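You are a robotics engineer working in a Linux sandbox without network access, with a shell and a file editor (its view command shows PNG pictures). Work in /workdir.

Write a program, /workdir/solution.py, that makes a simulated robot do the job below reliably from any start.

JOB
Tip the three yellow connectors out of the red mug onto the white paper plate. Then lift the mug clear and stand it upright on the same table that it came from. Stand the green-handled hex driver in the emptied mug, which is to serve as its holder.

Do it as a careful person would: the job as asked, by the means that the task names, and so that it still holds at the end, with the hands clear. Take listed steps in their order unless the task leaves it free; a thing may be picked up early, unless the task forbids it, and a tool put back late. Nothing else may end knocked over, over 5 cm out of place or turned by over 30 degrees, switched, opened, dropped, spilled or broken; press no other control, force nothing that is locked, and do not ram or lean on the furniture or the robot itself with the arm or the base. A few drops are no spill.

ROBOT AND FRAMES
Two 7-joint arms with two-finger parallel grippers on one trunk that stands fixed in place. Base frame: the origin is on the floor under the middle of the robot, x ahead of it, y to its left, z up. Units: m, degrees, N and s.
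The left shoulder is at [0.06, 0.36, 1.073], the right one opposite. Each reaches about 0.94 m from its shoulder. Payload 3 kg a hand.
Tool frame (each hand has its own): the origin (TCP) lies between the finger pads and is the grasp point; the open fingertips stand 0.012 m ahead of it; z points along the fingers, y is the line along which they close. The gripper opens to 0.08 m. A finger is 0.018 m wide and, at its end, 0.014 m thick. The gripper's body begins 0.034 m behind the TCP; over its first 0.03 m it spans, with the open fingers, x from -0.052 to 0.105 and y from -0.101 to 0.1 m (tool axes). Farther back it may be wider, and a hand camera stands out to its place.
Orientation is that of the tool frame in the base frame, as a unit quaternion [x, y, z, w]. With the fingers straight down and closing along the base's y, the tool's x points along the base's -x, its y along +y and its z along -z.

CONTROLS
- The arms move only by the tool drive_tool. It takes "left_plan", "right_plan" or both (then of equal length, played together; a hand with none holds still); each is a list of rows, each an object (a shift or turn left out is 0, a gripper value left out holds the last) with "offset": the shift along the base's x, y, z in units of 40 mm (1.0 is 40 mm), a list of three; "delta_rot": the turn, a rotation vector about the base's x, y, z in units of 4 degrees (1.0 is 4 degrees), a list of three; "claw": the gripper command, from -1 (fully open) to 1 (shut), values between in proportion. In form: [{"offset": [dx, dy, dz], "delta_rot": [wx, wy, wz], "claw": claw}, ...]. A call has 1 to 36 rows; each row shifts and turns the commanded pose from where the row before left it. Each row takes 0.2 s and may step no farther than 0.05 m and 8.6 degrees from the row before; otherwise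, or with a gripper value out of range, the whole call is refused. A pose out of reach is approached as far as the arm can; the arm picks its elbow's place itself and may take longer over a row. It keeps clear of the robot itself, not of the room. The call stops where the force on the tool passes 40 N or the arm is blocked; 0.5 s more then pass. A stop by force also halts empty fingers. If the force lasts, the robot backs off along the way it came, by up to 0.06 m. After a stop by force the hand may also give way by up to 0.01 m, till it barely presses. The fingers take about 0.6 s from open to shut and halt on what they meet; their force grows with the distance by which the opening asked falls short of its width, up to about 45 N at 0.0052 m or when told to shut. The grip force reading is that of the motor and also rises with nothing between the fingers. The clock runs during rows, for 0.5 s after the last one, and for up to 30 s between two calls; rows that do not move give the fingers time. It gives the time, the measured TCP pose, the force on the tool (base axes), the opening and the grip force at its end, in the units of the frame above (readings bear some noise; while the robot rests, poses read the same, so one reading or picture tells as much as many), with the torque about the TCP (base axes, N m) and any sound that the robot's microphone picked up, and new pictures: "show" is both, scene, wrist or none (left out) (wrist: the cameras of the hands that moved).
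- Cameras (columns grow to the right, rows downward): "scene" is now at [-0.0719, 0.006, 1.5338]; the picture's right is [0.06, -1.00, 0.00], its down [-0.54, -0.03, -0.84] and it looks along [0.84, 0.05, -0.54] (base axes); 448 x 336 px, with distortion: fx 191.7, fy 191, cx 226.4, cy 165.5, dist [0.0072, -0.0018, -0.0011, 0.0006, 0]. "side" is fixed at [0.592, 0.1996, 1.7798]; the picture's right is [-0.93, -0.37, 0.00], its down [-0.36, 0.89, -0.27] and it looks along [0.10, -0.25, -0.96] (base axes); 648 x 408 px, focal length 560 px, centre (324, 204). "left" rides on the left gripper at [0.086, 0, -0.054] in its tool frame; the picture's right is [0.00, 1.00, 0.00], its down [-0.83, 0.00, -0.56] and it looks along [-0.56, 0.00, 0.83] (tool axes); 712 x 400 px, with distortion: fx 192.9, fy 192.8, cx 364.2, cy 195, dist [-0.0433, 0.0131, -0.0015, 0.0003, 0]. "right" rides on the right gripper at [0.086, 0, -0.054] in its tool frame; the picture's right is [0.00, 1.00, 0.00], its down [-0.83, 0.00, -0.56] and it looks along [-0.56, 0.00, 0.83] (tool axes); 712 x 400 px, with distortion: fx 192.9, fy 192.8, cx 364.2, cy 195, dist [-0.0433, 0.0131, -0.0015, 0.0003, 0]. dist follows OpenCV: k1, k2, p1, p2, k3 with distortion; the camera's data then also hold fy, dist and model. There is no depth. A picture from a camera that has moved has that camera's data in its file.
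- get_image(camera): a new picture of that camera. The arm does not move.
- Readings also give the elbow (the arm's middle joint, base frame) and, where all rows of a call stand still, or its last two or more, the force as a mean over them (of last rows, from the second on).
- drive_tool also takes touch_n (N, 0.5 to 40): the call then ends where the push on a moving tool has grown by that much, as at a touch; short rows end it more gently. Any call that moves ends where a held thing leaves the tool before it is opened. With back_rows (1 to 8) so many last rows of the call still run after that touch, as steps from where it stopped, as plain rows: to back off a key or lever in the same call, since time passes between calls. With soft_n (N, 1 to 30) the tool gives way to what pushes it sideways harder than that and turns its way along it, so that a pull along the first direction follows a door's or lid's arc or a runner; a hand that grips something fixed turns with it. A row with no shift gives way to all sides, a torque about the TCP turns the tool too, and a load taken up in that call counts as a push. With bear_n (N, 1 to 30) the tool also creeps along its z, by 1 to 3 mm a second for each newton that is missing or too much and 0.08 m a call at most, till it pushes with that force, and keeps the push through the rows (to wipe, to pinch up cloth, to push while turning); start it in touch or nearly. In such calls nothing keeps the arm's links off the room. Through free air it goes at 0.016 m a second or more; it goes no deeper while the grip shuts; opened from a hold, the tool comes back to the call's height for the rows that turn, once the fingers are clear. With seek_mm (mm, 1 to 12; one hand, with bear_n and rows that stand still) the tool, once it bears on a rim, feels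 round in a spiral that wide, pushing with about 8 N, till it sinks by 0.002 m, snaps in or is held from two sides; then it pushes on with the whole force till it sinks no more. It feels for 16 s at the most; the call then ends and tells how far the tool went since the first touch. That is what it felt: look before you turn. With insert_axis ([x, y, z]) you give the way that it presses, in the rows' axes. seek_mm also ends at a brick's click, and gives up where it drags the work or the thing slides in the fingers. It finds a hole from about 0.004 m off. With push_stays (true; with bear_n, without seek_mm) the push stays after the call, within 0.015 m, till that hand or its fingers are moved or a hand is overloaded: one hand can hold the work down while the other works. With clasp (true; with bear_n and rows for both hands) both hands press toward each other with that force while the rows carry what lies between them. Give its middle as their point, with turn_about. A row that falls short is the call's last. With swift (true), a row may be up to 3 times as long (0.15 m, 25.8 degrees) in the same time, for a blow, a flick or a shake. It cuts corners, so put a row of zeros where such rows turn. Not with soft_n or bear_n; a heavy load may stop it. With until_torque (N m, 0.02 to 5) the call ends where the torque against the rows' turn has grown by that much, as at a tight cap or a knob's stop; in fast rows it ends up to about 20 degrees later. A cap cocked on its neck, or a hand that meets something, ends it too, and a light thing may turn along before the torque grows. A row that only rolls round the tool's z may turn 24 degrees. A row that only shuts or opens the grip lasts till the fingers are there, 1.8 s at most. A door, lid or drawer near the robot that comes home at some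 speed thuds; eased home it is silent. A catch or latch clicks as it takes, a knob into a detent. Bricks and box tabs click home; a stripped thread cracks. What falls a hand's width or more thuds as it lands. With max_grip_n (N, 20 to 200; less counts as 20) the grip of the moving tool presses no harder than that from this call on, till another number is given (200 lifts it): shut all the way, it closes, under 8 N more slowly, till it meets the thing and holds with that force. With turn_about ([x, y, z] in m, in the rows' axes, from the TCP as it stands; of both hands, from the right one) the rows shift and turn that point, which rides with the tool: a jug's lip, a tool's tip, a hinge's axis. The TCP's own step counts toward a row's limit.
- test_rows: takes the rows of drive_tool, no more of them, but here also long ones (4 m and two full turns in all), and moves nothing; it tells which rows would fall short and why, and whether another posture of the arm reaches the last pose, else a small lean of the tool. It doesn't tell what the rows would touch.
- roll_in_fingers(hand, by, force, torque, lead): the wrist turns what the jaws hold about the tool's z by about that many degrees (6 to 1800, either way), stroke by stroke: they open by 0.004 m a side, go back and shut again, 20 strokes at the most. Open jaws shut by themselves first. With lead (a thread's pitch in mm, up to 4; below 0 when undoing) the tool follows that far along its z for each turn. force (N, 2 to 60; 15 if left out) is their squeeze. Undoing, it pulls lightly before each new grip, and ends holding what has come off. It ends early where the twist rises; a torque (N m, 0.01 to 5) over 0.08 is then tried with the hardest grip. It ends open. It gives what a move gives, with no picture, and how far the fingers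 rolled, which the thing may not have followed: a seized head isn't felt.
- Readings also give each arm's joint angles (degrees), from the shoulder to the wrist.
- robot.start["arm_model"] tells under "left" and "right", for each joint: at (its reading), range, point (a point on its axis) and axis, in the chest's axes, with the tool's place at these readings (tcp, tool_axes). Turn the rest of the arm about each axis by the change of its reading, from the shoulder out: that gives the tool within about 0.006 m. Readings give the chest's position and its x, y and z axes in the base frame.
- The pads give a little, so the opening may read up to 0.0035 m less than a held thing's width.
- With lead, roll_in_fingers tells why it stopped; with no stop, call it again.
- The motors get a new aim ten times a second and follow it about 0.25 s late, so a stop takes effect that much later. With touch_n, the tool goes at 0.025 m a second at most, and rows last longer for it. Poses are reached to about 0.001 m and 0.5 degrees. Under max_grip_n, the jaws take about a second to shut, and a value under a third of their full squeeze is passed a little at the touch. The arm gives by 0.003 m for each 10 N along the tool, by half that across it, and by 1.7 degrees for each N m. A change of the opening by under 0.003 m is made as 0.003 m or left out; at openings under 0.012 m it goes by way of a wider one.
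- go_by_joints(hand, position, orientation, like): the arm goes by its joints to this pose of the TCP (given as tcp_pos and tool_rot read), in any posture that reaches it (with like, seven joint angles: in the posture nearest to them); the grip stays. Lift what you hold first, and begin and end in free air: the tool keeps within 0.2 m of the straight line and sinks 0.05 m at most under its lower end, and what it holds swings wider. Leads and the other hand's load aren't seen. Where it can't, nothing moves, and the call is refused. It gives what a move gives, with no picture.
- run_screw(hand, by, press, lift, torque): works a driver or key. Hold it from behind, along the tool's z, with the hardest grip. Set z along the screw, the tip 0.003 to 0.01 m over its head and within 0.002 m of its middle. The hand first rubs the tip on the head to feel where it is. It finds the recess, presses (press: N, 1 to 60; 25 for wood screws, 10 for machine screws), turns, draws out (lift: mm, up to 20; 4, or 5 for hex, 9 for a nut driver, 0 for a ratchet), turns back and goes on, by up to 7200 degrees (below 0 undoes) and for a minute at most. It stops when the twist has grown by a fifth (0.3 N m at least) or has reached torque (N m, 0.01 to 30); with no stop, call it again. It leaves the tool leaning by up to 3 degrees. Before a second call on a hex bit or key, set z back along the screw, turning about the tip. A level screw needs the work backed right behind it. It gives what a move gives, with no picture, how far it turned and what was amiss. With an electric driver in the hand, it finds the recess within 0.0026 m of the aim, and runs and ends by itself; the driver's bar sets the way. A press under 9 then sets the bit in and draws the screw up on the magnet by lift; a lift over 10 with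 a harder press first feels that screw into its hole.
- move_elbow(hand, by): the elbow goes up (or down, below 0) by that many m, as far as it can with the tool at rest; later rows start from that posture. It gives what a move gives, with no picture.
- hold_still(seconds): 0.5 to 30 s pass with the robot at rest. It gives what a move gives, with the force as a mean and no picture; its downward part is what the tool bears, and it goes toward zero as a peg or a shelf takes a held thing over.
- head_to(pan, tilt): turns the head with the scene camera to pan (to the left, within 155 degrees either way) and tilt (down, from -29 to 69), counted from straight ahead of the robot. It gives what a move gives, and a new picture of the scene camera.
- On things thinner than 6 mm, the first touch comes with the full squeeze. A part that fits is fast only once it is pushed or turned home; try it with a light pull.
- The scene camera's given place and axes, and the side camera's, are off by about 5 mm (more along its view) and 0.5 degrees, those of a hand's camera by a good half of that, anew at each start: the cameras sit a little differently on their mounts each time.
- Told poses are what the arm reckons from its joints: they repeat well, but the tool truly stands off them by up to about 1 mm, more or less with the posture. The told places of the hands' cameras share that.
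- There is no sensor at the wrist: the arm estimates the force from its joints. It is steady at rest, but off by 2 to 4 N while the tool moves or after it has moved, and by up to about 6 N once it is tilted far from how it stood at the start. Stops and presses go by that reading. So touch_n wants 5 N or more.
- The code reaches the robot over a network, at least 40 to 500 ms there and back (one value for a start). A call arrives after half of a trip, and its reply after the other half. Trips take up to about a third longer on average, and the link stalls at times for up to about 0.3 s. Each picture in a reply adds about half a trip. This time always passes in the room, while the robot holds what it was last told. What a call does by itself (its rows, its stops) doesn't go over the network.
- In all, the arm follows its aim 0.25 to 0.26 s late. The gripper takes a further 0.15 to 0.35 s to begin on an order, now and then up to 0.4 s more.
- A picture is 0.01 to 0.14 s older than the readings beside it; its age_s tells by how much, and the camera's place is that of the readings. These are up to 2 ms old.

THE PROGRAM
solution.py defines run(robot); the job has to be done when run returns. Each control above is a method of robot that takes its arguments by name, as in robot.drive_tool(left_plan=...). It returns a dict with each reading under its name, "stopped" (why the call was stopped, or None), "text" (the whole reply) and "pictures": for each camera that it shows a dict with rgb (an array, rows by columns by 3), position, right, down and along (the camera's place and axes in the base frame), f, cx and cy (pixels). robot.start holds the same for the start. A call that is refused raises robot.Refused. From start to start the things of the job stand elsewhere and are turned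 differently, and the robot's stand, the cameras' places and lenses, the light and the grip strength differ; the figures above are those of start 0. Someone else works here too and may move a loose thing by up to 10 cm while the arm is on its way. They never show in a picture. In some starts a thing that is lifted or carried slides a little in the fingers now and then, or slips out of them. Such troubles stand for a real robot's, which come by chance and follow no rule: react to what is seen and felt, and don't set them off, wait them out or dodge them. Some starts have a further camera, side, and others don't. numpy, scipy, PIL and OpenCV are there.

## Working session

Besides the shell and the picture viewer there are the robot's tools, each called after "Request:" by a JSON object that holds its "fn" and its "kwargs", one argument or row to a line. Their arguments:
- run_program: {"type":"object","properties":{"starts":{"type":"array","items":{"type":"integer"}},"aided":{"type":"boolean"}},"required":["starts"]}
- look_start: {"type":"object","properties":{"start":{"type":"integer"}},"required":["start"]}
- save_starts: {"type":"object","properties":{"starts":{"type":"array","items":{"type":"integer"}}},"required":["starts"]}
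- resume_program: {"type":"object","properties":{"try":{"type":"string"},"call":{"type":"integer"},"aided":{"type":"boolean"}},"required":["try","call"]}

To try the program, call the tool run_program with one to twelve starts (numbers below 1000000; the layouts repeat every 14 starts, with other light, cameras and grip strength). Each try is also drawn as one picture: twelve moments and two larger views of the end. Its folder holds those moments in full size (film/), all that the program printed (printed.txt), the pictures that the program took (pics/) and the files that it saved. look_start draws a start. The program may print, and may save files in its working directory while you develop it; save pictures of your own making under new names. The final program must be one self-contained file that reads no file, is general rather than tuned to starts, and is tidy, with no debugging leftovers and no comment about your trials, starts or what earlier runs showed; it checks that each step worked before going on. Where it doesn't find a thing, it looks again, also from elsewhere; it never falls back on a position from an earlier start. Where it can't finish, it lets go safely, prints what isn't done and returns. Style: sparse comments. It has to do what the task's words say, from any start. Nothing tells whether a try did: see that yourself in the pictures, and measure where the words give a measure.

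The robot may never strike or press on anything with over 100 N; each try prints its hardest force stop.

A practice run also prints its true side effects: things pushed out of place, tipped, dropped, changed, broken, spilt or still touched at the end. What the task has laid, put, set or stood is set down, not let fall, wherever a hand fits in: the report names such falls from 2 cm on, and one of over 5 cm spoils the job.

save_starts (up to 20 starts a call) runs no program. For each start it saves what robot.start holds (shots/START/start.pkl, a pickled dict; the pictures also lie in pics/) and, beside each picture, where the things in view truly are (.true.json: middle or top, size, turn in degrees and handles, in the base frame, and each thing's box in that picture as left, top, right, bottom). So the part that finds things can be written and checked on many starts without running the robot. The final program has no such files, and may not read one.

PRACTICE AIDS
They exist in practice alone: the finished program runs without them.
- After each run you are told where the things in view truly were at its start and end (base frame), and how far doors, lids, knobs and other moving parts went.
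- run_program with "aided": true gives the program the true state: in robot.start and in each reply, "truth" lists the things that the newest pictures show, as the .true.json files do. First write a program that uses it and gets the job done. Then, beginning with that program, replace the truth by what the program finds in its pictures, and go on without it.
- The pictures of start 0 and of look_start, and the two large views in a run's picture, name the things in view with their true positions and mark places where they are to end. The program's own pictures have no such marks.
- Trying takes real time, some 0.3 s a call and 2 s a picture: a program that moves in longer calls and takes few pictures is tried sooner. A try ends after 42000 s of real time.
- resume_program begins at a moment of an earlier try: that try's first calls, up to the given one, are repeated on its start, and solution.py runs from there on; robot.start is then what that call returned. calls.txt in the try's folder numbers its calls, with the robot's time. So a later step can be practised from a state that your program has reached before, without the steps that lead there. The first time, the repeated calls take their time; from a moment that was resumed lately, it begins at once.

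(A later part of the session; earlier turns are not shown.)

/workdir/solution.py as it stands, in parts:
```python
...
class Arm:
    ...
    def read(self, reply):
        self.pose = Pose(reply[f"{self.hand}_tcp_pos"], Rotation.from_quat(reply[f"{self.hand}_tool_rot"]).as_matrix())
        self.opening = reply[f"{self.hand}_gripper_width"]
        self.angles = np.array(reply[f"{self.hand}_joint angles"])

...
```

```bash
cd /workdir && rm -rf dev/src_v10 && cp -r src dev/src_v10 && cp solution.py dev/solution_v10.py && python -c "import ast;ast.parse(open('solution.py').read())" && sed -n 1,520p solution.py
```

```text
"""Tip the connectors from the mug onto the plate, stand the mug down, stand the hex driver in it."""
import itertools

import cv2
import numpy as np
from scipy.optimize import least_squares, minimize
from scipy.spatial import cKDTree
from scipy.spatial.transform import Rotation

X, Y, Z = np.eye(3)
DOWN = np.diag([-1.0, 1.0, -1.0])

# Mug frame: origin under the middle of its foot, z toward the mouth, handle toward -x.
MUG_R, MUG_H, MUG_FLOOR, MOUTH_R, FOOT_R = 0.039, 0.095, 0.007, 0.0365, 0.033
HANDLE = np.array([(-0.040, 0.072), (-0.046, 0.077), (-0.054, 0.079), (-0.065, 0.075), (-0.0715, 0.065),
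                   (-0.073, 0.055), (-0.070, 0.042), (-0.061, 0.026), (-0.051, 0.019), (-0.039, 0.015)])
HANDLE_TOP, LOOP_HEIGHT = (-0.0635, 0, 0.0705), 0.06
PLATE_R, PLATE_H, WELL_R = 0.11, 0.018, 0.065
PILE_HEIGHT = 0.0155  # above a connector that lies flat on the plate, below the top of a second one
CONNECTORS, CONNECTOR_TOP, CONNECTOR_SIDE = 3, 235, 85  # mm^2 of yellow
TALLEST, CARRY_HEIGHT, STANDOFF, HOVER, BRINK = 0.15, 0.03, 0.075, 0.11, 94

# Driver frame: origin in the middle of its green grip, x toward the tip.
GRIP_R, GRIP_LENGTH, BUTT, TIP = 0.0085, 0.085, -0.0525, 0.1195

# Tool frame.
CAMERA = np.array([0.086, 0.0, -0.054])
OPEN, AJAR, SHUT, FINGERTIP = 0.08, 0.04, 0.001, 0.0125
STRAIGHT_ELBOW, LEVEL_TOOL = 30.0, 100.0
BODY = [((-0.027, 0.027), (-0.105, 0.105), (-0.11, -0.034)),
        ((0.075, 0.115), (-0.02, 0.02), (-0.08, -0.045)),
        ((-0.05, 0.05), (-0.05, 0.05), (-0.25, -0.11))]

# The left hand's x, y and yaw for looking over the table; the right hand mirrors them.
LOOKOUTS = [(0.5, 0.3, 0), (0.5, 0.18, 0), (0.7, 0.22, -10), (0.5, 0.45, 0), (0.6, 0.5, 45)]


def turn(axis, degrees):
    return Rotation.from_rotvec(np.radians(degrees) * np.asarray(axis, float)).as_matrix()


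def unit(vector):
    return vector / np.linalg.norm(vector)


def heading(degrees):
    return turn(Z, degrees)[:, 0]


def azimuth(vector):
    return np.degrees(np.arctan2(vector[1], vector[0]))


def wrap(degrees, middle=0.0):
    return (degrees - middle + 180) % 360 - 180 + middle


def turn_between(first, second):
    return Rotation.from_matrix(second.R @ first.R.T).as_rotvec(degrees=True)


def flat_distance(a, b):
    return np.linalg.norm((np.asarray(a) - b)[..., :2], axis=-1)


def circle(radius, height=0.0, count=48):
    angles = np.linspace(0, 2 * np.pi, count, endpoint=False)
    return np.stack([radius * np.cos(angles), radius * np.sin(angles), np.full(count, height)], 1)


def box(spans, spacing=1.0):
    ticks = [np.linspace(low, high, int(abs(high - low) / spacing) + 2) for low, high in spans]
    return np.array(list(itertools.product(*ticks)))


class Pose:
    def __init__(self, position, rotation=np.eye(3)):
        self.p, self.R = np.array(position, float), rotation

    def __matmul__(self, other):
        return Pose(self.place(other.p), self.R @ other.R)

    def __add__(self, shift):
        return Pose(self.p + shift, self.R)

    def place(self, points):
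        return np.asarray(points) @ self.R.T + self.p

    def inverse(self):
        return Pose(-self.R.T @ self.p, self.R.T)

    def backed(self, distance):
        return self + -distance * self.R[:, 2]

    def tilt(self):
        return np.degrees(np.arccos(np.clip(self.R[2, 2], -1, 1)))

    def lowest(self, points):
        return self.place(points)[:, 2].min()


FINGERS = box([(-0.009, 0.009), (-AJAR / 2 - 0.014, AJAR / 2 + 0.014), (-0.03, FINGERTIP)], 0.02)
HOUSING = np.vstack([box(spans, 0.025) for spans in BODY])
HAND = np.vstack([FINGERS, HOUSING])
MUG_MIDDLE = Pose(MUG_H / 2 * Z)
CONNECTOR_POINTS = box([(-0.008, 0.008), (-0.008, 0.008), (0, 0.008)])
DRIVER_POINTS = np.linspace(BUTT, TIP, 18)[:, None] * X


class View:
    """A white-balanced picture (white is 1) with its camera, and the hand that carries it, if any."""

    def __init__(self, picture, tool=None, opening=0.08, mount_error=np.zeros(3)):
        rgb = cv2.GaussianBlur(picture["rgb"].astype(np.float32), (0, 0), 0.6)
        pale = rgb[(np.ptp(rgb, axis=2) < 0.3 * rgb.max(2)) & (rgb.max(2) < 250)]
        level = pale.mean(1)
        self.rgb = rgb / np.median(pale[level > 0.6 * np.percentile(level, 97)], axis=0)
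        self.grey = self.rgb.mean(2)
        self.axes = np.array([picture["right"], picture["down"], picture["along"]], float)
        self.focal = np.array([picture["f"], picture.get("fy", picture["f"])])
        self.centre = np.array([picture["cx"], picture["cy"]])
        self.lens = np.array(picture.get("dist", np.zeros(5)), float)
        self.eye = np.array(picture["position"], float)
        self.tool = tool
        self.open = np.ones(self.grey.shape, np.float32)
        if tool is not None:
            self.eye += tool.R @ mount_error
            self.hide_hand(opening)

    def hide_hand(self, opening):
        parts = [box(BODY[0], 0.02) * [0.8, 1, 1]]
        for side in (-1, 1):
            inner = side * opening / 2
            parts.append(box([(-0.01, 0.01), (inner, inner + side * 0.015), (-0.007, 0.013)]))
            parts.append(box([(-0.011, 0.011), (inner + side * 0.008, inner + side * 0.026), (-0.036, -0.005)]))
        for part in parts:
            self.open[self.outline(self.tool.place(part))] = 0

    def outline(self, points):
        pixels = self.project(points)
        pixels = pixels[np.abs(pixels).max(1) < 2000].round().astype(np.int32)
        mask = np.zeros(self.grey.shape, np.uint8)
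        if len(pixels):
            cv2.fillConvexPoly(mask, cv2.convexHull(pixels), 1)
        return mask > 0

    def project(self, points):
        local = (np.asarray(points) - self.eye) @ self.axes.T
        depth = np.maximum(local[..., 2], 1e-4)
        x, y = local[..., 0] / depth, local[..., 1] / depth
        k1, k2, p1, p2, k3 = self.lens
        r2 = np.minimum(x * x + y * y, 5.0)
        gain = 1 + r2 * (k1 + r2 * (k2 + r2 * k3))
        xy = np.clip(x * y, -2.5, 2.5)
        bent = np.stack([x * gain + 2 * p1 * xy + p2 * (r2 + 2 * np.minimum(x * x, 5.0)),
                         y * gain + 2 * p2 * xy + p1 * (r2 + 2 * np.minimum(y * y, 5.0))], -1)
        return np.clip(bent * self.focal + self.centre, -3000, 3000)

    def ray(self, pixel):
        raw = ((np.asarray(pixel, float) - self.centre) / self.focal).reshape(1, 1, 2)
        return unit(np.append(cv2.undistortPoints(raw, np.eye(3), self.lens), 1) @ self.axes)

    def on_level(self, pixel, height):
        ray = self.ray(pixel)
        return self.eye + ray * (height - self.eye[2]) / min(ray[2], -1e-3)

    def sample(self, image, points):
        pixels = self.project(points).astype(np.float32)
        rows = pixels.reshape(-1, pixels.shape[-2], 2)
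        values = cv2.remap(image.astype(np.float32), rows, None, cv2.INTER_LINEAR)
        return values.reshape(pixels.shape[:-1] + image.shape[2:])

    def red(self):
        r, g, b = np.moveaxis(self.rgb, 2, 0)
        return (r > 1.7 * np.maximum(g, b)) & (r - np.maximum(g, b) > 0.12)

    def redness(self):
        """Share of each pixel that is red, scaled by the strongest red near it."""
        r, g, b = np.moveaxis(self.rgb, 2, 0)
        chroma = np.maximum(r - g - np.abs(g - b) - 0.02, 0)
        strongest = np.maximum(cv2.dilate(chroma, np.ones((5, 5))), 0.12)
        return np.clip(2.2 * chroma / strongest - 0.55, 0, 1)

    def green(self):
        r, g, b = np.moveaxis(self.rgb, 2, 0)
        return (g - np.maximum(r, b) > 0.025 + 0.13 * g) & (self.open > 0)

    def yellow(self, purity=0.38):
        r, g, b = np.moveaxis(self.rgb, 2, 0)
        return (g - b > 0.02 + purity * g) & (g > 0.58 * r) & (g < 1.02 * r) & (self.open > 0)

    def bare(self):
        """Where the picture shows a pale, even surface, as the table's is."""
        smooth = cv2.GaussianBlur(self.grey, (0, 0), 0.8)
        slope = np.hypot(cv2.Sobel(smooth, -1, 1, 0), cv2.Sobel(smooth, -1, 0, 1)) / 8
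        busy = (slope > 0.04 * smooth) | (smooth < 0.35) | (np.ptp(self.rgb, axis=2) > 0.3 * smooth)
        busy = cv2.morphologyEx(busy.astype(np.uint8), cv2.MORPH_CLOSE, np.ones((13, 13)))
        return (busy == 0) & (self.open > 0)


def blobs(mask, least):
    """Area and middle pixel of each patch of a mask, the largest first."""
    _, _, stats, middles = cv2.connectedComponentsWithStats(mask.astype(np.uint8))
    found = [(area, middle) for area, middle in zip(stats[1:, 4], middles[1:]) if area >= least]
    return sorted(found, key=lambda blob: -blob[0])


def mount_error(view):
    """How far a hand's camera sits off its told place, from the outline of the open finger pads."""
    outline = np.array([(0.0106, 0.0479, 0.0086), (0.0106, 0.04, 0.0086), (-0.0078, 0.04, 0.0086),
                        (-0.0078, 0.04, -0.005), (-0.0078, 0.0479, -0.005), (0.0106, 0.0479, -0.005)])
    pads = np.array([outline, outline * [1, -1, 1]])

    def cost(millimetres, gap):
        corners = view.project(view.tool.place(pads - millimetres / 1000))
        edges = np.roll(corners, -1, 1) - corners
        out = edges[..., ::-1] * [1, -1] / np.linalg.norm(edges, axis=2, keepdims=True)
        out *= np.sign(((corners - corners.mean(1, keepdims=True)) * out).sum(2, keepdims=True))
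        points = corners[:, :, None] + np.linspace(0.15, 0.85, 8)[:, None] * edges[:, :, None]
        outer, inner = (cv2.remap(view.grey, (points + step * out[:, :, None]).reshape(12, 8, 2).astype(np.float32),
                                  None, cv2.INTER_LINEAR) for step in (gap, -gap))
        return -((outer - inner) / (outer + inner + 0.1)).mean(1) @ np.tile([1, 0.3, 0.3, 1, 1, 1], 2)

    rough = min(box([(-8, 8)] * 3, 2.1), key=lambda shift: cost(shift, 2.5))
    fit = minimize(cost, rough, args=(1.5,), method="Nelder-Mead",
                   options={"initial_simplex": rough + np.eye(4, 3), "xatol": 0.05, "fatol": 1e-3})
    return fit.x / 1000 if fit.fun < -1.5 else np.zeros(3)


def handle_rings():
    along = np.gradient(HANDLE, axis=0)
    across = along[:, ::-1] * [1, -1] / np.linalg.norm(along, axis=1, keepdims=True)
    section = circle(1, count=10)
    flat = HANDLE[:, None] + 0.0042 * section[None, :, :1] * across[:, None]
    return np.stack([flat[..., 0], np.tile(0.0072 * section[:, 1], (len(HANDLE), 1)), flat[..., 1]], -1)


MUG_BODY = np.vstack([circle(FOOT_R), circle(MUG_R - 0.001, 0.006), circle(MUG_R, MUG_H)])
MUG_HANDLE = handle_rings()
MUG_POINTS = np.vstack([MUG_BODY, MUG_HANDLE.reshape(-1, 3)])


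def draw_mug(view, mug, corner, shape):
    """The red parts of a mug at this pose, as they would show in a window of the picture."""
    canvas = np.zeros((shape[0] * 3, shape[1] * 3), np.uint8)

    def pixels(points):
        return ((view.project(mug.place(points)) - corner + 0.5) * 3 - 0.5).round().astype(np.int32)

    rings = pixels(MUG_HANDLE)
    for part in [pixels(MUG_BODY)] + [np.vstack(pair) for pair in zip(rings, rings[1:])]:
        cv2.fillConvexPoly(canvas, cv2.convexHull(part), 255)
    eye = mug.inverse().place(view.eye)
    if eye[2] > MUG_H:
        red_rim = min(MUG_R - MOUTH_R, 0.0005 + 2.3 * np.linalg.norm(eye - MUG_H * Z) / view.focal[0])
        cv2.fillConvexPoly(canvas, cv2.convexHull(pixels(circle(MUG_R - red_rim, MUG_H))), 0)
    elif eye[2] < 0:
        cv2.fillConvexPoly(canvas, cv2.convexHull(pixels(circle(FOOT_R))), 0)
    return cv2.resize(canvas, shape[::-1], interpolation=cv2.INTER_AREA).astype(np.float32) / 255


def fit_mug(views, pose_of, count, stiffness=0.0):
    """Fit pose_of(count numbers, in mm or degrees) to the red in the views; also gives the overlap, 0 to 1."""
    windows = []
    for view in views:
        pixels = view.project(pose_of(np.zeros(count)).place(MUG_POINTS))
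        low = np.maximum(pixels.min(0) - 25, 0).astype(int)
        high = np.minimum(pixels.max(0) + 25, view.grey.shape[::-1]).astype(int)
        if (high - low).min() > 30:
            crop = np.s_[low[1]:high[1], low[0]:high[0]]
            windows.append((view, low, view.redness()[crop] * view.open[crop], view.open[crop]))
    numbers = np.zeros(count)
    if not windows:
        return pose_of(numbers), 0.0

    def pairs(values):
        return [(draw_mug(view, pose_of(values), low, red.shape) * free, red) for view, low, red, free in windows]

    def misfit(values, blur):
        parts = [cv2.GaussianBlur(drawn - red, (0, 0), blur)[::2, ::2].ravel() for drawn, red in pairs(values)]
        return np.concatenate(parts + [stiffness * values])

    for blur in (5.0, 2.5, 1.2):
        def slopes(values, blur):
            return np.stack([misfit(values + step, blur) - misfit(values - step, blur)
                             for step in 0.5 * np.eye(count)], 1)

        numbers = least_squares(misfit, numbers, slopes, args=(blur,), x_scale=5.0, ftol=2e-3, max_nfev=10).x
    both = pairs(numbers)
    union = sum(np.maximum(drawn, red * (red > 0.6)).sum() for drawn, red in both)  # Its glow is only faintly red.
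    return pose_of(numbers), sum(np.minimum(*pair).sum() for pair in both) / max(union, 1)


def fit_standing_mug(views, guess, free_height=False):
    def pose_of(v):
        return Pose(guess.p + np.array([v[0], v[1], v[3] if free_height else 0]) / 1000, turn(Z, 1.5 * v[2]) @ guess.R)

    return fit_mug(views, pose_of, 4 if free_height else 3)


def fit_fallen_mug(views, guess):
    """It may rise and slope a little on the plate's rim, and roll till its handle meets the table."""
    rolled = np.degrees(np.arctan2(guess.R[2, 1], -guess.R[2, 0]))

    def pose_of(v):
        middle = (guess @ MUG_MIDDLE).p + np.array([v[0], v[1], 0.2 * v[4]]) / 1000
        slope = turn(unit(np.cross(Z, guess.R[:, 2])), 0.15 * v[5])
        roll = turn(Z, np.clip(rolled + 1.5 * v[3], -116, 116) - rolled)
        return Pose(middle, turn(Z, 1.5 * v[2]) @ slope @ guess.R @ roll) @ MUG_MIDDLE.inverse()

    return fit_mug(views, pose_of, 6, stiffness=0.04)


def refit_mug(views, mug, free_height=False):
    return fit_fallen_mug(views, mug) if mug.tilt() > 1 else fit_standing_mug(views, mug, free_height)


def swung_poses(view, guess):
    """Where to seek a held mug: as it was, swung toward the camera till its rim lies on red, or sagging."""
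    yield guess
    gaps = cv2.distanceTransform((view.redness() < 0.5).astype(np.uint8), cv2.DIST_L2, 3)
    swung = [Pose(np.zeros(3), turn(Y, swing)) @ guess for swing in range(0, 70, 3)]
    shifts = box([(-0.015, 0.015), (-0.004, 0.004), (-0.015, 0.015)], 0.0041)
    rims = np.array([pose.place(circle(MUG_R, MUG_H, 24)) + shifts[:, None] for pose in swung])
    scores = view.sample(np.exp(-gaps / 6), view.tool.place(rims)).mean(2)
    swing, shift = np.unravel_index(scores.argmax(), scores.shape)
    yield swung[swing] + shifts[shift]
    for swing in (-20, -40, 20, -60):
        yield Pose(np.zeros(3), turn(Y, swing)) @ guess


def fit_held_mug(view, guess):
    """A mug between the pads shifts and turns mainly in their plane."""
    def pose_of(v):
        slide = Pose(np.array([v[0], 0.3 * v[1], v[2]]) / 1000,
                     Rotation.from_rotvec([0.3 * v[3], v[4], 0.3 * v[5]], degrees=True).as_matrix())
        return view.tool @ slide @ seed

    fits = []
    for seed in swung_poses(view, guess):
        fits.append(fit_mug([view], pose_of, 6, stiffness=0.05))
        if fits[-1][1] > 0.65:
            break
    mug, overlap = max(fits, key=lambda fit: fit[1])
    return view.tool.inverse() @ mug, overlap


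def mug_hooked(view):
    """With its handle round the shut fingers, the mug hides their dark pads."""
    pads = view.tool.place(box([(0.01, 0.01), (-0.003, 0.003), (-0.003, 0.006)], 0.002))
    return view.sample(view.red() | (view.grey > 0.6), pads).mean() > 0.6


def locate_red(views):
    """The place where the lines of sight to mug-sized red patches meet."""
    sights = [(view, view.ray(pixel), area) for view in views for area, pixel in blobs(view.red(), 25)[:3]]
    best, most = None, 0.0
    for (a, ray_a, _), (b, ray_b, _) in itertools.combinations(sights, 2):
        if a is b or abs(ray_a @ ray_b) > 0.98:
            continue
        reach = np.linalg.lstsq(np.stack([ray_a, -ray_b], 1), b.eye - a.eye, rcond=None)[0]
        point = (a.eye + reach[0] * ray_a + b.eye + reach[1] * ray_b) / 2
        areas = [area * ((point - view.eye) @ view.axes[2] / view.focal[0]) ** 2 for view, ray, area in sights
                 if np.linalg.norm(np.cross(point - view.eye, ray)) < 0.025]
        if reach.min() > 0.1 and len(areas) > 1 and sum(np.minimum(areas, 0.005)) > max(most, 0.002):
            best, most = point, sum(np.minimum(areas, 0.005))
    return best


def search_mug(views, foot, free_height=False):
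    """Fit a standing mug near foot with its handle tried all round."""
    mug, _ = max((fit_standing_mug(views, Pose(foot, turn(Z, yaw)), free_height) for yaw in range(0, 360, 60)),
                 key=lambda fit: fit[1])
    return fit_standing_mug(views, mug, free_height)


def search_fallen_mug(views, foot):
    """Fit a mug that lies on its side near foot, whichever way."""
    guesses = [Pose(foot + MUG_R * Z, turn(Z, yaw) @ turn(Y, 90) @ turn(Z, roll)) @ MUG_MIDDLE.inverse()
               for yaw in range(0, 360, 45) for roll in (-110, 0, 110)]
    mug, _ = max((fit_fallen_mug(views, guess) for guess in guesses), key=lambda fit: fit[1])
    return fit_fallen_mug(views, mug)


def level_grid(middle, half, step):
    ticks = np.arange(-half, half + step / 2, step)
    return middle + ticks[None, :, None] * X + ticks[:, None, None] * Y


def find_plate(views, table, near, within):
    """The middle of the plate, from its round rim and well, and how clearly they show (0 to 1)."""
    step, total, seen = 0.002, 0.0, 0.0
    for radius, height, weight in ((PLATE_R, PLATE_H, 1.0), (0.077, 0.013, 0.4), (WELL_R, 0.004, 0.4)):
        grid = level_grid(np.append(near[:2], table + height), within + PLATE_R + 0.01, step)
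        spokes = level_grid(np.zeros(3), radius + 3 * step - radius % step, step)
        ring = np.exp(-((np.linalg.norm(spokes, axis=2) - radius) / 0.002) ** 2)
        ring *= weight / ring.sum()
        twice = 2 * np.arctan2(spokes[..., 1], spokes[..., 0])
        for view in views:
            grey = cv2.GaussianBlur(view.sample(view.grey, grid), (0, 0), 0.8)
            usable = cv2.erode((view.sample(view.open, grid) > 0.99).astype(np.float32), np.ones((5, 5)))
            gx, gy = cv2.Sobel(grey, -1, 1, 0) / 8, cv2.Sobel(grey, -1, 0, 1) / 8
            scale = usable / (gx * gx + gy * gy + 0.012 ** 2)
            total = total + cv2.filter2D((gx * gx - gy * gy) * scale, -1, ring * np.cos(twice))
            total = total + cv2.filter2D(2 * gx * gy * scale, -1, ring * np.sin(twice))
            seen = seen + cv2.filter2D(usable, -1, ring)
    score = total / np.maximum(seen, 0.8 * len(views) ** 0.7) * (flat_distance(grid, near) <= within)
    best = np.unravel_index(score.argmax(), score.shape)
    return np.append(grid[best][:2], table), score[best]


def green_bar(view, plane, half, gap):
    """Middle, direction, length and width of the driver's grip in the xy plane of a pose, bridging gaps (mm) in it."""
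    step = 0.001
    grid = level_grid(np.zeros(3), half, step)
    green = (view.sample(view.green(), plane.place(grid)) > 0.5).astype(np.uint8)
    count, labels = cv2.connectedComponents(cv2.dilate(green, np.ones((gap, gap))))
    if count < 2:
        return None
    points = grid[(labels == np.bincount(labels[green > 0]).argmax()) & (green > 0)]
    if len(points) < 250:
        return None
    middle, size, angle = cv2.minAreaRect((points[:, :2] * 1000).astype(np.float32))
    along = plane.R @ heading(angle if size[0] > size[1] else angle + 90)
    middle = plane.place(np.append(middle, 0) / 1000)
    sight = view.eye - middle
    overhang = GRIP_R * (sight @ along) / abs(sight @ plane.R[:, 2])
    return middle + 0.6 * overhang * along, along, max(size) / 1000 - abs(overhang), min(size) / 1000


def find_driver(view, table):
    """The lying driver's pose: origin in the middle of its green grip, x toward its tip."""
    for _, pixel in blobs(view.green(), 12)[:4]:
        bar = green_bar(view, Pose(view.on_level(pixel, table + GRIP_R)), 0.11, gap=29)
        if bar is None:
            continue
        middle, along, length, width = bar
        if abs(length - GRIP_LENGTH) > 0.018 or width > 0.045:
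            continue
        ends = [Pose(middle, turn(Z, azimuth(way))) for way in (along, -along)]
        return max(ends, key=lambda driver: tip_evidence(view, driver))
    return None


def tip_evidence(view, driver):
    """Grows where a dark cap lies behind the grip and a thin brass shaft ahead of it."""
    half = GRIP_LENGTH / 2
    cap = box([(-half - 0.009, -half - 0.004), (-0.004, 0.004), (0, 0.002)], 0.002)
    shaft = np.linspace(half + 0.015, half + 0.07, 20)[:, None] * X
    colours = view.sample(view.rgb, driver.place(shaft + np.linspace(-0.012, 0.012, 25)[:, None, None] * Y))
    brass = (colours[..., 0] - colours[..., 2]).mean(1)
    return 4 * (brass[7:-7].max() - np.median(brass)) - np.median(view.sample(view.grey, driver.place(cap)))


def driver_lies_at(view, driver):
    """Glare may whiten a face of the grip, so any green across it counts."""
    lines = np.linspace(-0.035, 0.035, 24)[:, None, None] * X + np.linspace(-0.011, 0.011, 23)[:, None] * Y
    shown = view.sample(view.open, driver.place(lines)).mean(1) > 0.5
    return (view.sample(view.green(), driver.place(lines)) > 0.5).any(1)[shown].sum() >= 0.22 * shown.sum()


def measure_held_driver(view, tool, guess):
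    """The driver's pose in the tool frame, as another camera sees it in the plane of the pads."""
    plane = tool @ Pose(guess.p, turn(X, 90))
    bar = green_bar(view, plane, 0.08, gap=55)
    if bar is None or abs(bar[2] - GRIP_LENGTH) > 0.014 or bar[3] > 0.032:
        return None
    along = tool.R.T @ bar[1]
    along *= np.sign(along @ guess.R[:, 0])
    return pinched(Pose(tool.inverse().place(bar[0]), np.stack([along, guess.R[:, 1], guess.R[:, 2]], 1)))


def pinched(driver):
    """A driver's pose in the tool frame once the shut pads have drawn it into their plane."""
    along, across = unit(driver.R[:, 0] * [1, 0, 1]), Y * np.sign(driver.R[1, 1])
    return Pose(driver.p * [1, 0, 1], np.stack([along, across, np.cross(along, across)], 1))


def driver_stands_in(views, mug):
    """Whether all views show green at one place well above the mug's mouth."""
    space = np.vstack([level_grid(mug.p + (MUG_H + height) * Z, 0.08, 0.002) for height in (0.025, 0.032, 0.039)])
    return np.all([view.sample(view.green(), space) > 0.5 for view in views], axis=0).sum() > 20


def yellow_in_mug(view, mug):
    """In the shade of the mug, yellow shows as a dull brown."""
    mouth = view.outline(mug.place(circle(MOUTH_R - 0.003, MUG_H)))
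    return bool(blobs(view.yellow(purity=0.16) & mouth, 0.004 * mouth.sum() + 4))


def find_connectors(view, plate):
    """The places of the yellow patches on and round the plate, and how many connectors each is worth."""
    grid = level_grid(plate + 0.01 * Z, 0.24, 0.001)
    patches = (view.sample(view.yellow(), grid) > 0.5).astype(np.uint8)
    patches = cv2.morphologyEx(patches, cv2.MORPH_CLOSE, np.ones((3, 3)))
    patches = cv2.morphologyEx(patches, cv2.MORPH_OPEN, np.ones((5, 5)))
    single = CONNECTOR_TOP + CONNECTOR_SIDE * flat_distance(view.eye, plate) / (view.eye[2] - plate[2])
    return [(grid[round(row), round(column)], max(round(area / single), 1))
            for area, (column, row) in blobs(patches, 0.25 * single) if area < 5 * single]


class Clutter:
    """What may stand on the table round a thing: all that the views do not show in front of bare table."""

    def __init__(self, views, table, thing, known=np.zeros((0, 3))):
        grid = level_grid(np.append(thing.mean(0)[:2], table), 0.32, 0.008)
        masks = [np.dstack([view.bare(), view.open]) for view in views]

        def clear(height):
            votes, voters = np.sum([view.sample(mask, grid + height * Z) > 0.5 for view, mask in zip(views, masks)],
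                                   axis=0).transpose(2, 0, 1)
            return 3 * votes > voters

        bare = clear(0.0) | (cKDTree(np.vstack([thing, known])[:, :2]).query(grid[..., :2])[0] < 0.035)
        wide = cv2.morphologyEx(clear(0.0).astype(np.uint8), cv2.MORPH_OPEN, np.ones((5, 5)))
        wide[len(wide) // 2, len(wide) // 2] = 1
        top = cv2.fillConvexPoly(np.zeros_like(wide), cv2.convexHull(cv2.findNonZero(wide)), 1)
        top[[0, -1]] = 0
        self.beyond = cKDTree(grid[top == 0][:, :2])
        self.covered = cKDTree(np.vstack([grid[~bare | (top == 0)], known])[:, :2])
```

Request:
{"fn": "run_program", "kwargs": {
  "starts": [244,237]
}}

```text
start 244: the program ran to its end; ended at 146 s after 93 calls; force stops 0; side effects: none; picture: runs/057_start244/film.png
truly, at the start (base frame, m): mug middle [0.642, 0.02, 0.787], turned 180.0 degrees; paper plate middle [0.685, -0.198, 0.749], turned 99.0 degrees; power connector middle [0.646, 0.012, 0.751], turned 0.0 degrees; power connector middle [0.674, 0.012, 0.751], turned 0.0 degrees; power connector middle [0.66, 0.035, 0.751], turned 0.0 degrees; second window-side table top top [0.925, 0.363, 0.74], turned -88.0 degrees; hex driver middle [0.608, 0.324, 0.748], turned -62.0 degrees; slim can middle [0.782, 0.516, 0.807], turned 55.0 degrees; tool pouch middle [0.887, -0.027, 0.791], turned 90.0 degrees
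truly, at the end (base frame, m): mug middle [0.643, 0.021, 0.787], turned -179.0 degrees; paper plate middle [0.685, -0.198, 0.749], turned 99.0 degrees; power connector middle [0.7, -0.215, 0.749], turned 95.0 degrees; power connector middle [0.698, -0.193, 0.749], turned -143.0 degrees; power connector middle [0.686, -0.197, 0.753], turned -53.0 degrees; second window-side table top top [0.925, 0.363, 0.74], turned -88.0 degrees; hex driver middle [0.661, 0.006, 0.82], turned 90.0 degrees; tool pouch middle [0.887, -0.027, 0.791], turned 90.0 degrees

start 237: the program ran to its end; ended at 177 s after 115 calls; force stops 0; side effects: none; picture: runs/057_start237/film.png
truly, at the start (base frame, m): mug middle [0.642, 0.02, 0.787], turned 180.0 degrees; paper plate middle [0.678, -0.297, 0.749], turned 165.0 degrees; power connector middle [0.646, 0.012, 0.751], turned 0.0 degrees; power connector middle [0.674, 0.012, 0.751], turned 0.0 degrees; power connector middle [0.66, 0.035, 0.751], turned 0.0 degrees; second window-side table top top [0.925, 0.363, 0.74], turned -88.0 degrees; hex driver middle [0.742, 0.219, 0.748], turned 40.0 degrees; slim can middle [0.782, 0.516, 0.807], turned 55.0 degrees
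truly, at the end (base frame, m): mug middle [0.639, 0.018, 0.787], turned -178.0 degrees; paper plate middle [0.678, -0.297, 0.749], turned 165.0 degrees; power connector middle [0.655, -0.319, 0.753], turned -138.0 degrees; power connector middle [0.699, -0.287, 0.749], turned 19.0 degrees; power connector middle [0.672, -0.292, 0.753], turned -41.0 degrees; second window-side table top top [0.925, 0.363, 0.74], turned -88.0 degrees; hex driver middle [0.657, 0.004, 0.82], turned 93.0 degrees; tool pouch middle [0.887, -0.027, 0.791], turned 90.0 degrees
Setback: the driver is not where it was
```

```bash
cd /workdir && md5sum solution.py dev/solution_v10.py && ls runs | tail -4 && sed -n 520,1000p solution.py
```

```text
871672ce869f068c3a5d9fa4d904dc54  solution.py
871672ce869f068c3a5d9fa4d904dc54  dev/solution_v10.py
056_start246
056_start247
057_start237
057_start244
        self.covered = cKDTree(np.vstack([grid[~bare | (top == 0)], known])[:, :2])
        standing = cv2.morphologyEx((~bare).astype(np.uint8) & top, cv2.MORPH_OPEN, np.ones((3, 3))) > 0
        points = [known]
        for height in np.arange(0.008, TALLEST, 0.008):
            standing &= ~clear(height)
            if height > 0.03:
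                points.append(grid[standing] + height * Z)
        self.things = cKDTree(np.vstack(points))

    def room(self, points):
        return self.things.query(points, distance_upper_bound=0.06)[0].min(initial=0.06)

    def inside(self, point):
        return self.beyond.query(point[:2])[0]

    def margin(self, points):
        """How much bare table there is round these points, seen from above."""
        return self.covered.query(np.reshape(points, (-1, 3))[:, :2])[0].min()


class Setback(Exception):
    """A step has not worked, so things have to be looked at anew."""


class Chain:
    """An arm's joints, for telling beforehand how easily it takes a pose."""

    def __init__(self, start, hand):
        model = start["arm_model"][hand]
        chest = Pose(start["chest position"], np.array(start["chest axes"]).T)
        self.zero, self.limits = np.array(model["at"]), np.array(model["range"])
        self.points, self.axes = chest.place(model["point"]), np.array(model["axis"]) @ chest.R.T
        self.tool = chest @ Pose(model["tcp"], np.array(model["tool_axes"]).T)

    def forward(self, angles):
        link, points, axes = Pose(np.zeros(3)), [], []
        turns = Rotation.from_rotvec(self.axes * (angles - self.zero)[:, None], degrees=True).as_matrix()
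        for point, axis, rotation in zip(self.points, self.axes, turns):
            points.append(link.place(point))
            axes.append(link.R @ axis)
            link = link @ Pose(point - rotation @ point, rotation)
        return link @ self.tool, np.array(points), np.array(axes)

    def solve(self, pose):
        """Joint angles with the elbow up, and the degrees to spare before a limit (below 0: out of reach)."""
        angles, spare = self.converge(pose, self.zero * [1, 1, 0, 1, 1, 1, 1])
        if angles[5] < 0:
            flipped = np.append(angles[:4], [angles[4] + 180, -angles[5], angles[6]])
            return max((angles, spare), self.converge(pose, flipped), key=lambda solution: solution[1])
        return angles, spare

    def converge(self, pose, angles):
        free = [0, 1, 3, 4, 5]
        for _ in range(20):
            tool, points, axes = self.forward(angles)
            error = np.append(pose.p - tool.p, 0.3 * (pose.R[:, 2] - tool.R[:, 2]))
            if np.linalg.norm(error) < 0.001:
                break
            slopes = np.hstack([np.cross(axes, tool.p - points), 0.3 * np.cross(axes, tool.R[:, 2])])[free]
            step = np.degrees(np.linalg.solve(slopes @ slopes.T + 2e-4 * np.eye(5), slopes @ error))
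            angles[free] += step * min(1, 25 / np.abs(step).max())
            angles[3] = max(angles[3], STRAIGHT_ELBOW)
        roll = azimuth(tool.R.T @ pose.R[:, 0]) * np.sign(axes[6] @ tool.R[:, 2])
        angles[4], angles[6] = wrap(angles[4]), wrap(angles[6] + roll, self.limits[6].mean())
        spare = min((angles - self.limits[:, 0]).min(), (self.limits[:, 1] - angles).min(), angles[3] - STRAIGHT_ELBOW)
        return angles, spare if np.linalg.norm(error) < 0.001 else -1.0

    def reaches(self, poses, spare):
        return all(self.solve(pose)[1] > spare for pose in poses)


def subdivide(start, poses, step, swing):
    path = []
    for last, pose in zip([start] + poses, poses):
        rotation = turn_between(last, pose)
        count = int(max(np.linalg.norm(pose.p - last.p) / step, np.linalg.norm(rotation) / swing) + 0.999) or 1
        path += [Pose(last.p + share * (pose.p - last.p), turn(rotation, share) @ last.R)
                 for share in np.arange(1, count + 1) / count]
    return path


def bearing_mug(mug, held):
    """The tool pose for a held mug's pose; where the wrist would dip too low, for that of its lowest edge alone."""
    tool = mug @ held.inverse()
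    if tool.tilt() < LEVEL_TOOL:
        tool = Pose(tool.p, turn(unit(np.cross(Z, tool.R[:, 2])), LEVEL_TOOL - tool.tilt()) @ tool.R)
    edge = MUG_BODY[(tool @ held).place(MUG_BODY)[:, 2].argmin()]
    return tool + (mug.place(edge) - (tool @ held).place(edge))


class Arm:
    def __init__(self, robot, hand):
        self.robot, self.hand = robot, hand
        self.side = 1 if hand == "left" else -1
        self.chain = Chain(robot.start, hand)
        self.load = self.held = self.pinch = self.width = self.view = None
        self.floor, self.wary = 0.0, False
        self.read(robot.start)
        self.mount = mount_error(View(robot.start["pictures"][hand], self.pose, self.opening))

    def read(self, reply):
        self.pose = Pose(reply[f"{self.hand}_tcp_pos"], Rotation.from_quat(reply[f"{self.hand}_tool_rot"]).as_matrix())
        self.opening = reply[f"{self.hand}_gripper_width"]
        self.angles = np.array(reply[f"{self.hand}_joint angles"])

    def look(self):
        picture = self.robot.get_image(camera=self.hand)["pictures"][self.hand]
        self.view = View(picture, self.pose, self.opening, self.mount)
        return self.view

    def plan(self, path):
        return {f"{self.hand}_plan": [
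            {"offset": ((pose.p - last.p) / 0.04).tolist(), "delta_rot": (turn_between(last, pose) / 4).tolist()}
            for last, pose in zip([self.pose] + path, path)]}

    def can_follow(self, poses):
        try:
            return "would fall short" not in self.robot.test_rows(**self.plan(poses))["text"]
        except self.robot.Refused:
            return False

    def move(self, poses, step=0.04, swing=8.0, touch=None):
        """Go through the poses; with touch (N), stop at a touch and tell whether there was one."""
        if min(pose.lowest(HOUSING) for pose in poses) < min(self.floor, self.pose.lowest(HOUSING) - 0.001):
            raise Setback(f"the {self.hand} hand would meet the table")
        options = {"touch_n": touch or 20} if touch or self.wary else {}
        while poses:
            path = subdivide(self.pose, poses, step, min(swing, 3) if self.wary else swing)
            path, poses = path[:36], path[36:]
            reply = self.robot.drive_tool(**self.plan(path), **options)
            self.read(reply)
            stop = reply["stopped"] or ""
            if self.load is not None and (self.opening < (self.width - SHUT) / 3 or "left the tool" in stop):
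                self.load = self.held = None
                self.grip(0)
                raise Setback("it slipped out of the fingers")
            if stop and touch:
                return True
            if stop or np.linalg.norm(self.pose.p - path[-1].p) > 0.008:
                self.wary = True
                raise Setback(f"the {self.hand} arm fell short: {stop}")
        return False

    def carry(self, poses, **options):
        """As move, for poses of the held thing."""
        return self.move([bearing_mug(pose, self.held) if self.load is MUG_POINTS else pose @ self.held.inverse()
                          for pose in poses], **options)

    def shift(self, places, **options):
        """As move, for places of the TCP, without turning."""
        return self.move([Pose(place, self.pose.R) for place in places], **options)

    def grip(self, opening):
        claw = 1 - 2 * opening / OPEN
        self.read(self.robot.drive_tool(**{f"{self.hand}_plan": [{"claw": claw}]}))

    def hold(self, load, held):
        self.load, self.held, self.pinch, self.width = load, held, held.inverse().p, self.opening

    def raised(self, pose, level):
        """The pose, lifted if need be till the hand and its load are above a level."""
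        points = HAND if self.load is None else np.vstack([HAND, self.held.place(self.load)])
        return pose + max(level - pose.lowest(points), 0) * Z

    def route(self, goal, level):
        """Up to a level, across while the wrist turns the way that its joints allow, and down."""
        first, last = self.raised(self.pose, level), self.raised(goal, level)
        change = self.chain.solve(last)[0] - self.angles
        count = int(np.abs(change).max() / 35) + 1
        between = [Pose(first.p + share * (last.p - first.p), self.chain.forward(self.angles + share * change)[0].R)
                   for share in np.arange(1, count) / count]
        return [first] + [self.raised(pose, level) for pose in between] + [last, goal]


def watching(target, yaw, slope, distance):
    """The tool pose whose camera sees the target along yaw, slope degrees below level, clear of the fingers."""
    rotation = turn(Z, yaw) @ turn(Y, min(slope - 66, 0)) @ DOWN
    return Pose(target - distance * turn(Z, yaw) @ turn(Y, slope) @ X - rotation @ CAMERA, rotation)


def handle_grip(slope):
    """The tool in the mug's frame, pinching the top of the handle with the camera above."""
    return Pose(HANDLE_TOP, turn(Y, slope - 90) @ DOWN @ turn(Z, 180))


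def rim_grips():
    """Tool poses in the mug's frame with a finger on either side of its wall, the plainest first."""
    return [Pose((MUG_R - 0.002) * heading(angle) + (MUG_H - 0.011) * Z,
                 turn(Z, angle) @ turn(X, slant) @ turn(Z, flip) @ DOWN)
            for slant, angle, flip in itertools.product(
                (0, 22, -22, 35, -35, 48, -48), sorted(range(-130, 131, 10), key=abs), (90, -90))]


def above(mug, table):
    return mug + (table + CARRY_HEIGHT - mug.lowest(MUG_POINTS)) * Z


def righting(mug, table, swing=0.0):
    """The mug's way, just clear of the table, till it is upright and has swung round by so many degrees."""
    axis, middle = unit(np.cross(mug.R[:, 2], Z) + 1e-9 * X), (mug @ MUG_MIDDLE).p
    rotations = [turn(Z, min(2 * share, 1) * swing) @ turn(axis, share * mug.tilt()) @ mug.R
                 for share in np.linspace(0, 1, 9)]
    return [above(Pose(middle, rotation) @ MUG_MIDDLE.inverse(), table) for rotation in rotations]


def settling(mug, table):
    """A leaning mug's way down onto the edge of its foot, and about that edge till it stands."""
    axis = unit(np.cross(mug.R[:, 2], Z) + 1e-9 * X)
    edge = min(mug.place(circle(MUG_R - 0.003)), key=lambda point: point[2])
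    return [Pose(np.append(edge[:2], table), turn(axis, share * mug.tilt())) @ (mug + -edge)
            for share in np.linspace(0, 1, 5)]


def dragging(spot):
    """The tool's way for drawing a mug that hangs on the fingers over the edge of its foot, till it stands."""
    return [Pose(spot + ahead * X + height * Z, handle_grip(33).R)
            for ahead, height in ((0.07, 0.14), (0.06, 0.103), (-0.005, 0.098), (-0.035, 0.081), (-0.054, LOOP_HEIGHT))]


def pouring(plate, yaw, tilt):
    """The mug with its lip low over the plate's well, short of the middle by about the connectors' run."""
    rotation = turn(Z, yaw) @ turn(Y, tilt)
    return Pose(plate - 0.045 * heading(yaw) + CARRY_HEIGHT * Z - rotation @ [MUG_R, 0, MUG_H], rotation)


def carrying(mug, plate, yaw, upright):
    """The mug's way from its place to the brink of pouring: low, and upright for that share of it."""
    start, end = (mug @ MUG_MIDDLE).p, (pouring(plate, yaw, BRINK) @ MUG_MIDDLE).p
    way = []
    for share in np.linspace(0, 1, 9):
        tilt = BRINK * max(share - upright, 0) / (1 - upright)
        rotation = turn(Z, yaw + (1 - share) * wrap(azimuth(mug.R[:, 0]) - yaw)) @ turn(Y, tilt)
        middle = Pose(start + min(share / 0.8, 1) * (end - start), rotation)
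        way.append(above(middle @ MUG_MIDDLE.inverse(), plate[2]))
    return way


def driver_grips():
    """Tool poses in the lying driver's frame, each with a cost that grows as it departs from the plain one."""
    grips = []
    for flip, lean, along, roll, skew in itertools.product(
            (0, 180), (0, 10, -10, -18, -26, 20, 32), (-0.012, -0.026, 0.01, 0.03), (0, -7, 7), (0, -10, 10, -20, 20)):
        rotation = turn(Z, skew) @ turn(X, roll) @ turn(Y, -lean) @ turn(Z, flip) @ DOWN
        lift = -GRIP_R - (FINGERS @ rotation[2]).min()
        grip = Pose(along * X + lift * rotation[:, 2] / rotation[2, 2], rotation)
        if grip.lowest(HOUSING) > 0.004:
            cost = flip / 90 + abs(lean) / 20 + abs(along + 0.012) / 0.015 + abs(roll) / 4 + abs(skew) / 10
            grips.append((cost, grip))
    return grips


def inserting(mug, yaw):
    """The driver's way into the mug, tip first, leaning ever more toward yaw as it will when let go."""
    way = []
    for back, height, lean in ((0, MUG_H + 0.05, 12), (0, MUG_H + 0.015, 12), (0.012, 0.05, 17),
                               (0.023, MUG_FLOOR + 0.012, 26), (0.023, MUG_FLOOR, 26)):
        rotation = turn(Z, yaw + 180) @ turn(Y, 90 - lean)
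        way.append(Pose(mug.p - back * heading(yaw) + height * Z - TIP * rotation[:, 0], rotation))
    return way


def solid_mug(mug):
    rings = [circle(MUG_R, height, 32) for height in np.linspace(0, MUG_H, 12)]
    return mug.place(np.vstack(rings + [MUG_POINTS, np.zeros(3)]))


class Job:
    def __init__(self, robot):
        self.robot = robot
        self.arms = [Arm(robot, "left"), Arm(robot, "right")]
        self.table = self.mug = self.home = self.plate = self.plate_home = self.driver = self.clutter = None
        self.way_back, self.plated, self.failed_grips = [], [], []
        self.lifted, self.tipped, self.facing = False, False, None

    def arms_by_side(self, left_first):
        return self.arms if left_first else self.arms[::-1]

    def other(self, arm):
        return self.arms[arm is self.arms[0]]

    def travel(self, arm, goal):
        level = self.table + TALLEST if self.table else arm.pose.p[2] - FINGERTIP
        if np.linalg.norm(goal.p - arm.pose.p) > 0.01 or np.linalg.norm(turn_between(goal, arm.pose)) > 3:
            arm.move(arm.route(goal, level))

    def park(self, arm, x=0.62, y=0.3, yaw=-20):
        height = self.table + 0.33 if self.table else arm.pose.p[2]
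        self.travel(arm, Pose((x, arm.side * y, height), turn(Z, arm.side * yaw) @ DOWN))

    def park_both(self, *place):
        inner, outer = sorted(self.arms, key=lambda arm: arm.side * arm.pose.p[1])
        try:
            self.park(inner, *place)
        finally:
            self.park(outer, *place)

    def make_way(self, arm):
        if self.other(arm).load is None:
            self.park(self.other(arm), 0.5, 0.5, 0)

    def failures_at(self, pose):
        return sum(np.linalg.norm(pose.p - other.p) < 0.02 and np.linalg.norm(turn_between(pose, other)) < 15
                   for other in self.failed_grips)

    def let_go(self, arm, opening=AJAR):
        arm.load = arm.held = None
        arm.grip(opening)
        arm.move([arm.pose.backed(STANDOFF)], step=0.012)

    # Looking

    def look(self):
        return [arm.look() for arm in self.arms]

    def look_at(self, arm, target, yaw, slope, distance):
        pose = watching(target, yaw, slope, distance)
        inward = unit((arm.chain.points[0] - pose.p) * [1, 1, 0])
        nearer = (pose + shift * inward for shift in np.arange(0, 0.3, 0.02))
        self.travel(arm, next((near for near in nearer if arm.chain.reaches([near], 12)), pose))
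        return arm.look()

    def search(self, name, finder, views):
        """Look from one pair of places after another till the finder gives something."""
        found = finder(views)
        for lookout in LOOKOUTS:
            if found is not None:
                return found
            self.park_both(*lookout)
            found = finder(self.look())
        if found is None:
            raise Setback(f"the {name} is not to be seen")
        return found

    def spot_mug(self, views):
        if self.mug is not None:
            mug, overlap = refit_mug(views, self.mug)
            if overlap > 0.78 and mug.tilt() < 1:
                return mug
        red = locate_red(views)
        if red is None:
            return None
        foot = np.append(red[:2], self.table or red[2] - 0.04)
        mug, overlap = search_mug(views, foot, free_height=self.table is None)
        if overlap < 0.78 and self.lifted:
            fallen, better = search_fallen_mug(views, foot)
            if better > overlap + 0.03:
                mug, overlap = fallen, better
        return mug if overlap > 0.65 else None

    def spot_plate(self, views):
        for near, within in ((self.plate, 0.15), (self.home, 0.55)):
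            if near is not None:
                plate, score = find_plate(views, self.table, near, within)
                if score > 0.42:
                    return plate
        return None

    def spot_driver(self, views):
        found = [(np.linalg.norm(driver.p - view.eye), driver) for view in views
                 for driver in [find_driver(view, self.table)] if driver is not None]
        return min(found, key=lambda pair: pair[0])[1] if found else None

    def inspect_fallen_mug(self, views):
        """From afar its handle may be hidden, and its foot may pass for its mouth."""
        middle = (self.mug @ MUG_MIDDLE).p
        close = [self.look_at(self.arms_by_side(middle[1] > 0)[0], middle, yaw, 70, 0.28) for yaw in (-50, 50)]
        self.mug, _ = search_fallen_mug(views + close, np.append(middle[:2], self.table))
        return close

    def survey(self):
        views = self.look()
        self.mug = self.search("mug", self.spot_mug, views)
        if not self.lifted:
            self.table, self.home = self.mug.p[2], self.mug.p
        for arm in self.arms:
            arm.floor = self.table
        if self.mug.tilt() < 1:
            self.plate = self.search("plate", self.spot_plate, views)
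        else:
            views += self.inspect_fallen_mug(views)
            if self.plate_home is None:  # It may have shoved the plate, or lie on it.
                self.plate_home, self.tipped = self.plate, True
        self.driver = self.spot_driver(views) or self.driver
        self.clutter = Clutter(views, self.table, solid_mug(self.mug))
        return views

    def clear_round_mug(self, poses):
        """Whether the hand keeps off other things; close to the mug, its outline would pass for one."""
        points = np.vstack([pose.place(HAND) for pose in poses])
        return self.clutter.room(points[flat_distance(points, (self.mug @ MUG_MIDDLE).p) > 0.14]) > 0.008

    # The mug

    def can_take_mug(self, arm, grip, way):
        reach = [(self.mug @ grip).backed(STANDOFF), self.mug @ grip]
        poses = reach + [mug @ grip for mug in way]
        if not (arm.chain.reaches(poses, 8) and self.clear_round_mug(reach)):
            return False
        self.make_way(arm)
        return arm.can_follow(arm.route(reach[0], self.table + TALLEST) + poses[1:])

    def clear_on_way(self, grip, way):
        """Whether mug and hand keep off the taller things; lower down, the plate's rim would pass for one."""
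        points = np.vstack([mug.place(np.vstack([MUG_POINTS, grip.place(HAND)])) for mug in way])
        telling = (points[:, 2] > self.table + 0.07) & (flat_distance(points, self.mug.p) > 0.14)
        return self.clutter.room(points[telling]) > 0.004

    def plan_pour(self):
        """An arm, a grip and a manner of pouring, best with the mug well back from the table's near edge."""
        if abs(azimuth(self.mug.R[:, 0])) > 60:
            return None
        arms = self.arms_by_side(self.plate[1] > self.mug.p[1])
        slopes = np.roll([33, 42, 25], -(self.failures_at(self.mug @ handle_grip(33)) // 2))
        for arm, roomy, aim, slope, yaw, upright in itertools.product(
                arms, (True, False), (0.01 * X, -0.04 * X), slopes, (125, 105, 90, 75), (0.5, 0.25, 0)):
            grip, yaw = handle_grip(slope), arm.side * yaw
            way = carrying(self.mug, self.plate + aim, yaw, upright) + [pouring(self.plate + aim, yaw, 130)]
            if self.clear_on_way(grip, way) == roomy and self.can_take_mug(arm, grip, way):
                return arm, grip, aim, yaw, upright
        return None

    def plan_move(self):
        """An arm, a grip and a way for standing the mug on a free spot, best with its handle toward the robot."""
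        spot, upright = self.free_spot() + CARRY_HEIGHT * Z, righting(self.mug, self.table)[-1]
        grips = [grip for grip in [handle_grip(slope) for slope in (33, 20, 10)] + rim_grips()
                 if (self.mug @ grip).lowest(HAND) > self.table + 0.012]
        grips.sort(key=lambda grip: self.failures_at(self.mug @ grip))
        for facing in sorted(range(-150, 181, 30), key=abs):
            way = righting(self.mug, self.table, wrap(facing - azimuth(upright.R[:, 0])))
            for grip, arm in itertools.product(grips, self.arms_by_side(self.mug.p[1] > 0)):
                if self.can_take_mug(arm, grip, way + [Pose(spot, way[-1].R)]):
                    return arm, grip, way
        raise Setback("no arm can get at the mug")

    def sight_mug(self, arm, grip, tolerance):
        view = arm.look()
        mug, overlap = refit_mug([view], self.mug, free_height=True)
        if overlap < 0.5 or np.linalg.norm(mug.place(grip.p) - self.mug.place(grip.p)) > tolerance:
            raise Setback("the mug is not where it was")
        self.mug = mug
        return view

    def take_mug(self, arm, grip, views):
        self.failed_grips.append(self.mug @ grip)
        arm.grip(AJAR)
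        self.travel(arm, (self.mug @ grip).backed(STANDOFF))
        view = self.sight_mug(arm, grip, 0.03)
        self.clutter = Clutter(views + [view], self.table, solid_mug(self.mug))
        arm.move([(self.mug @ grip).backed(STANDOFF)], step=0.02)
        for gap in (0.05, 0.03, 0, 0):
            if arm.move([(self.mug @ grip).backed(gap)], step=0.01, touch=8):
                raise Setback("the fingers met something on their way to the mug")
            self.sight_mug(arm, grip, 0.01)
        if not self.lifted:
            self.table = self.plate[2] = self.mug.p[2]
        self.lifted, self.facing, self.way_back = True, np.eye(3), righting(self.mug, self.table)
        arm.grip(0)
        if not SHUT < arm.opening < 0.018:
            raise Setback("the fingers missed the mug")
        arm.hold(MUG_POINTS, arm.pose.inverse() @ self.mug)
        arm.carry(self.way_back[:1], step=0.008)
        if not self.check_hold(arm):
            self.lower_loads()
            raise Setback("the mug has slid in the fingers")
        self.failed_grips.pop()

    def check_hold(self, arm):
        """Measure how the mug sits in the fingers, and tell whether they still have it about where they took it."""
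        held, overlap = fit_held_mug(arm.look(), arm.held)
        if overlap < 0.55:
            return False
        arm.held = held
        return np.linalg.norm(held.inverse().p - arm.pinch) < 0.012

    def unhook(self, arm):
        """A mug that has left the pinch may hang by its handle on the shut fingers; stand it before they open."""
        for _ in range(4):
            if not mug_hooked(arm.look()):
                return
            if arm.pose.p[2] < self.table + HANDLE_TOP[2] + 0.005:
                loop = np.append(arm.pose.backed(-0.007).p[:2], self.table + LOOP_HEIGHT)
```

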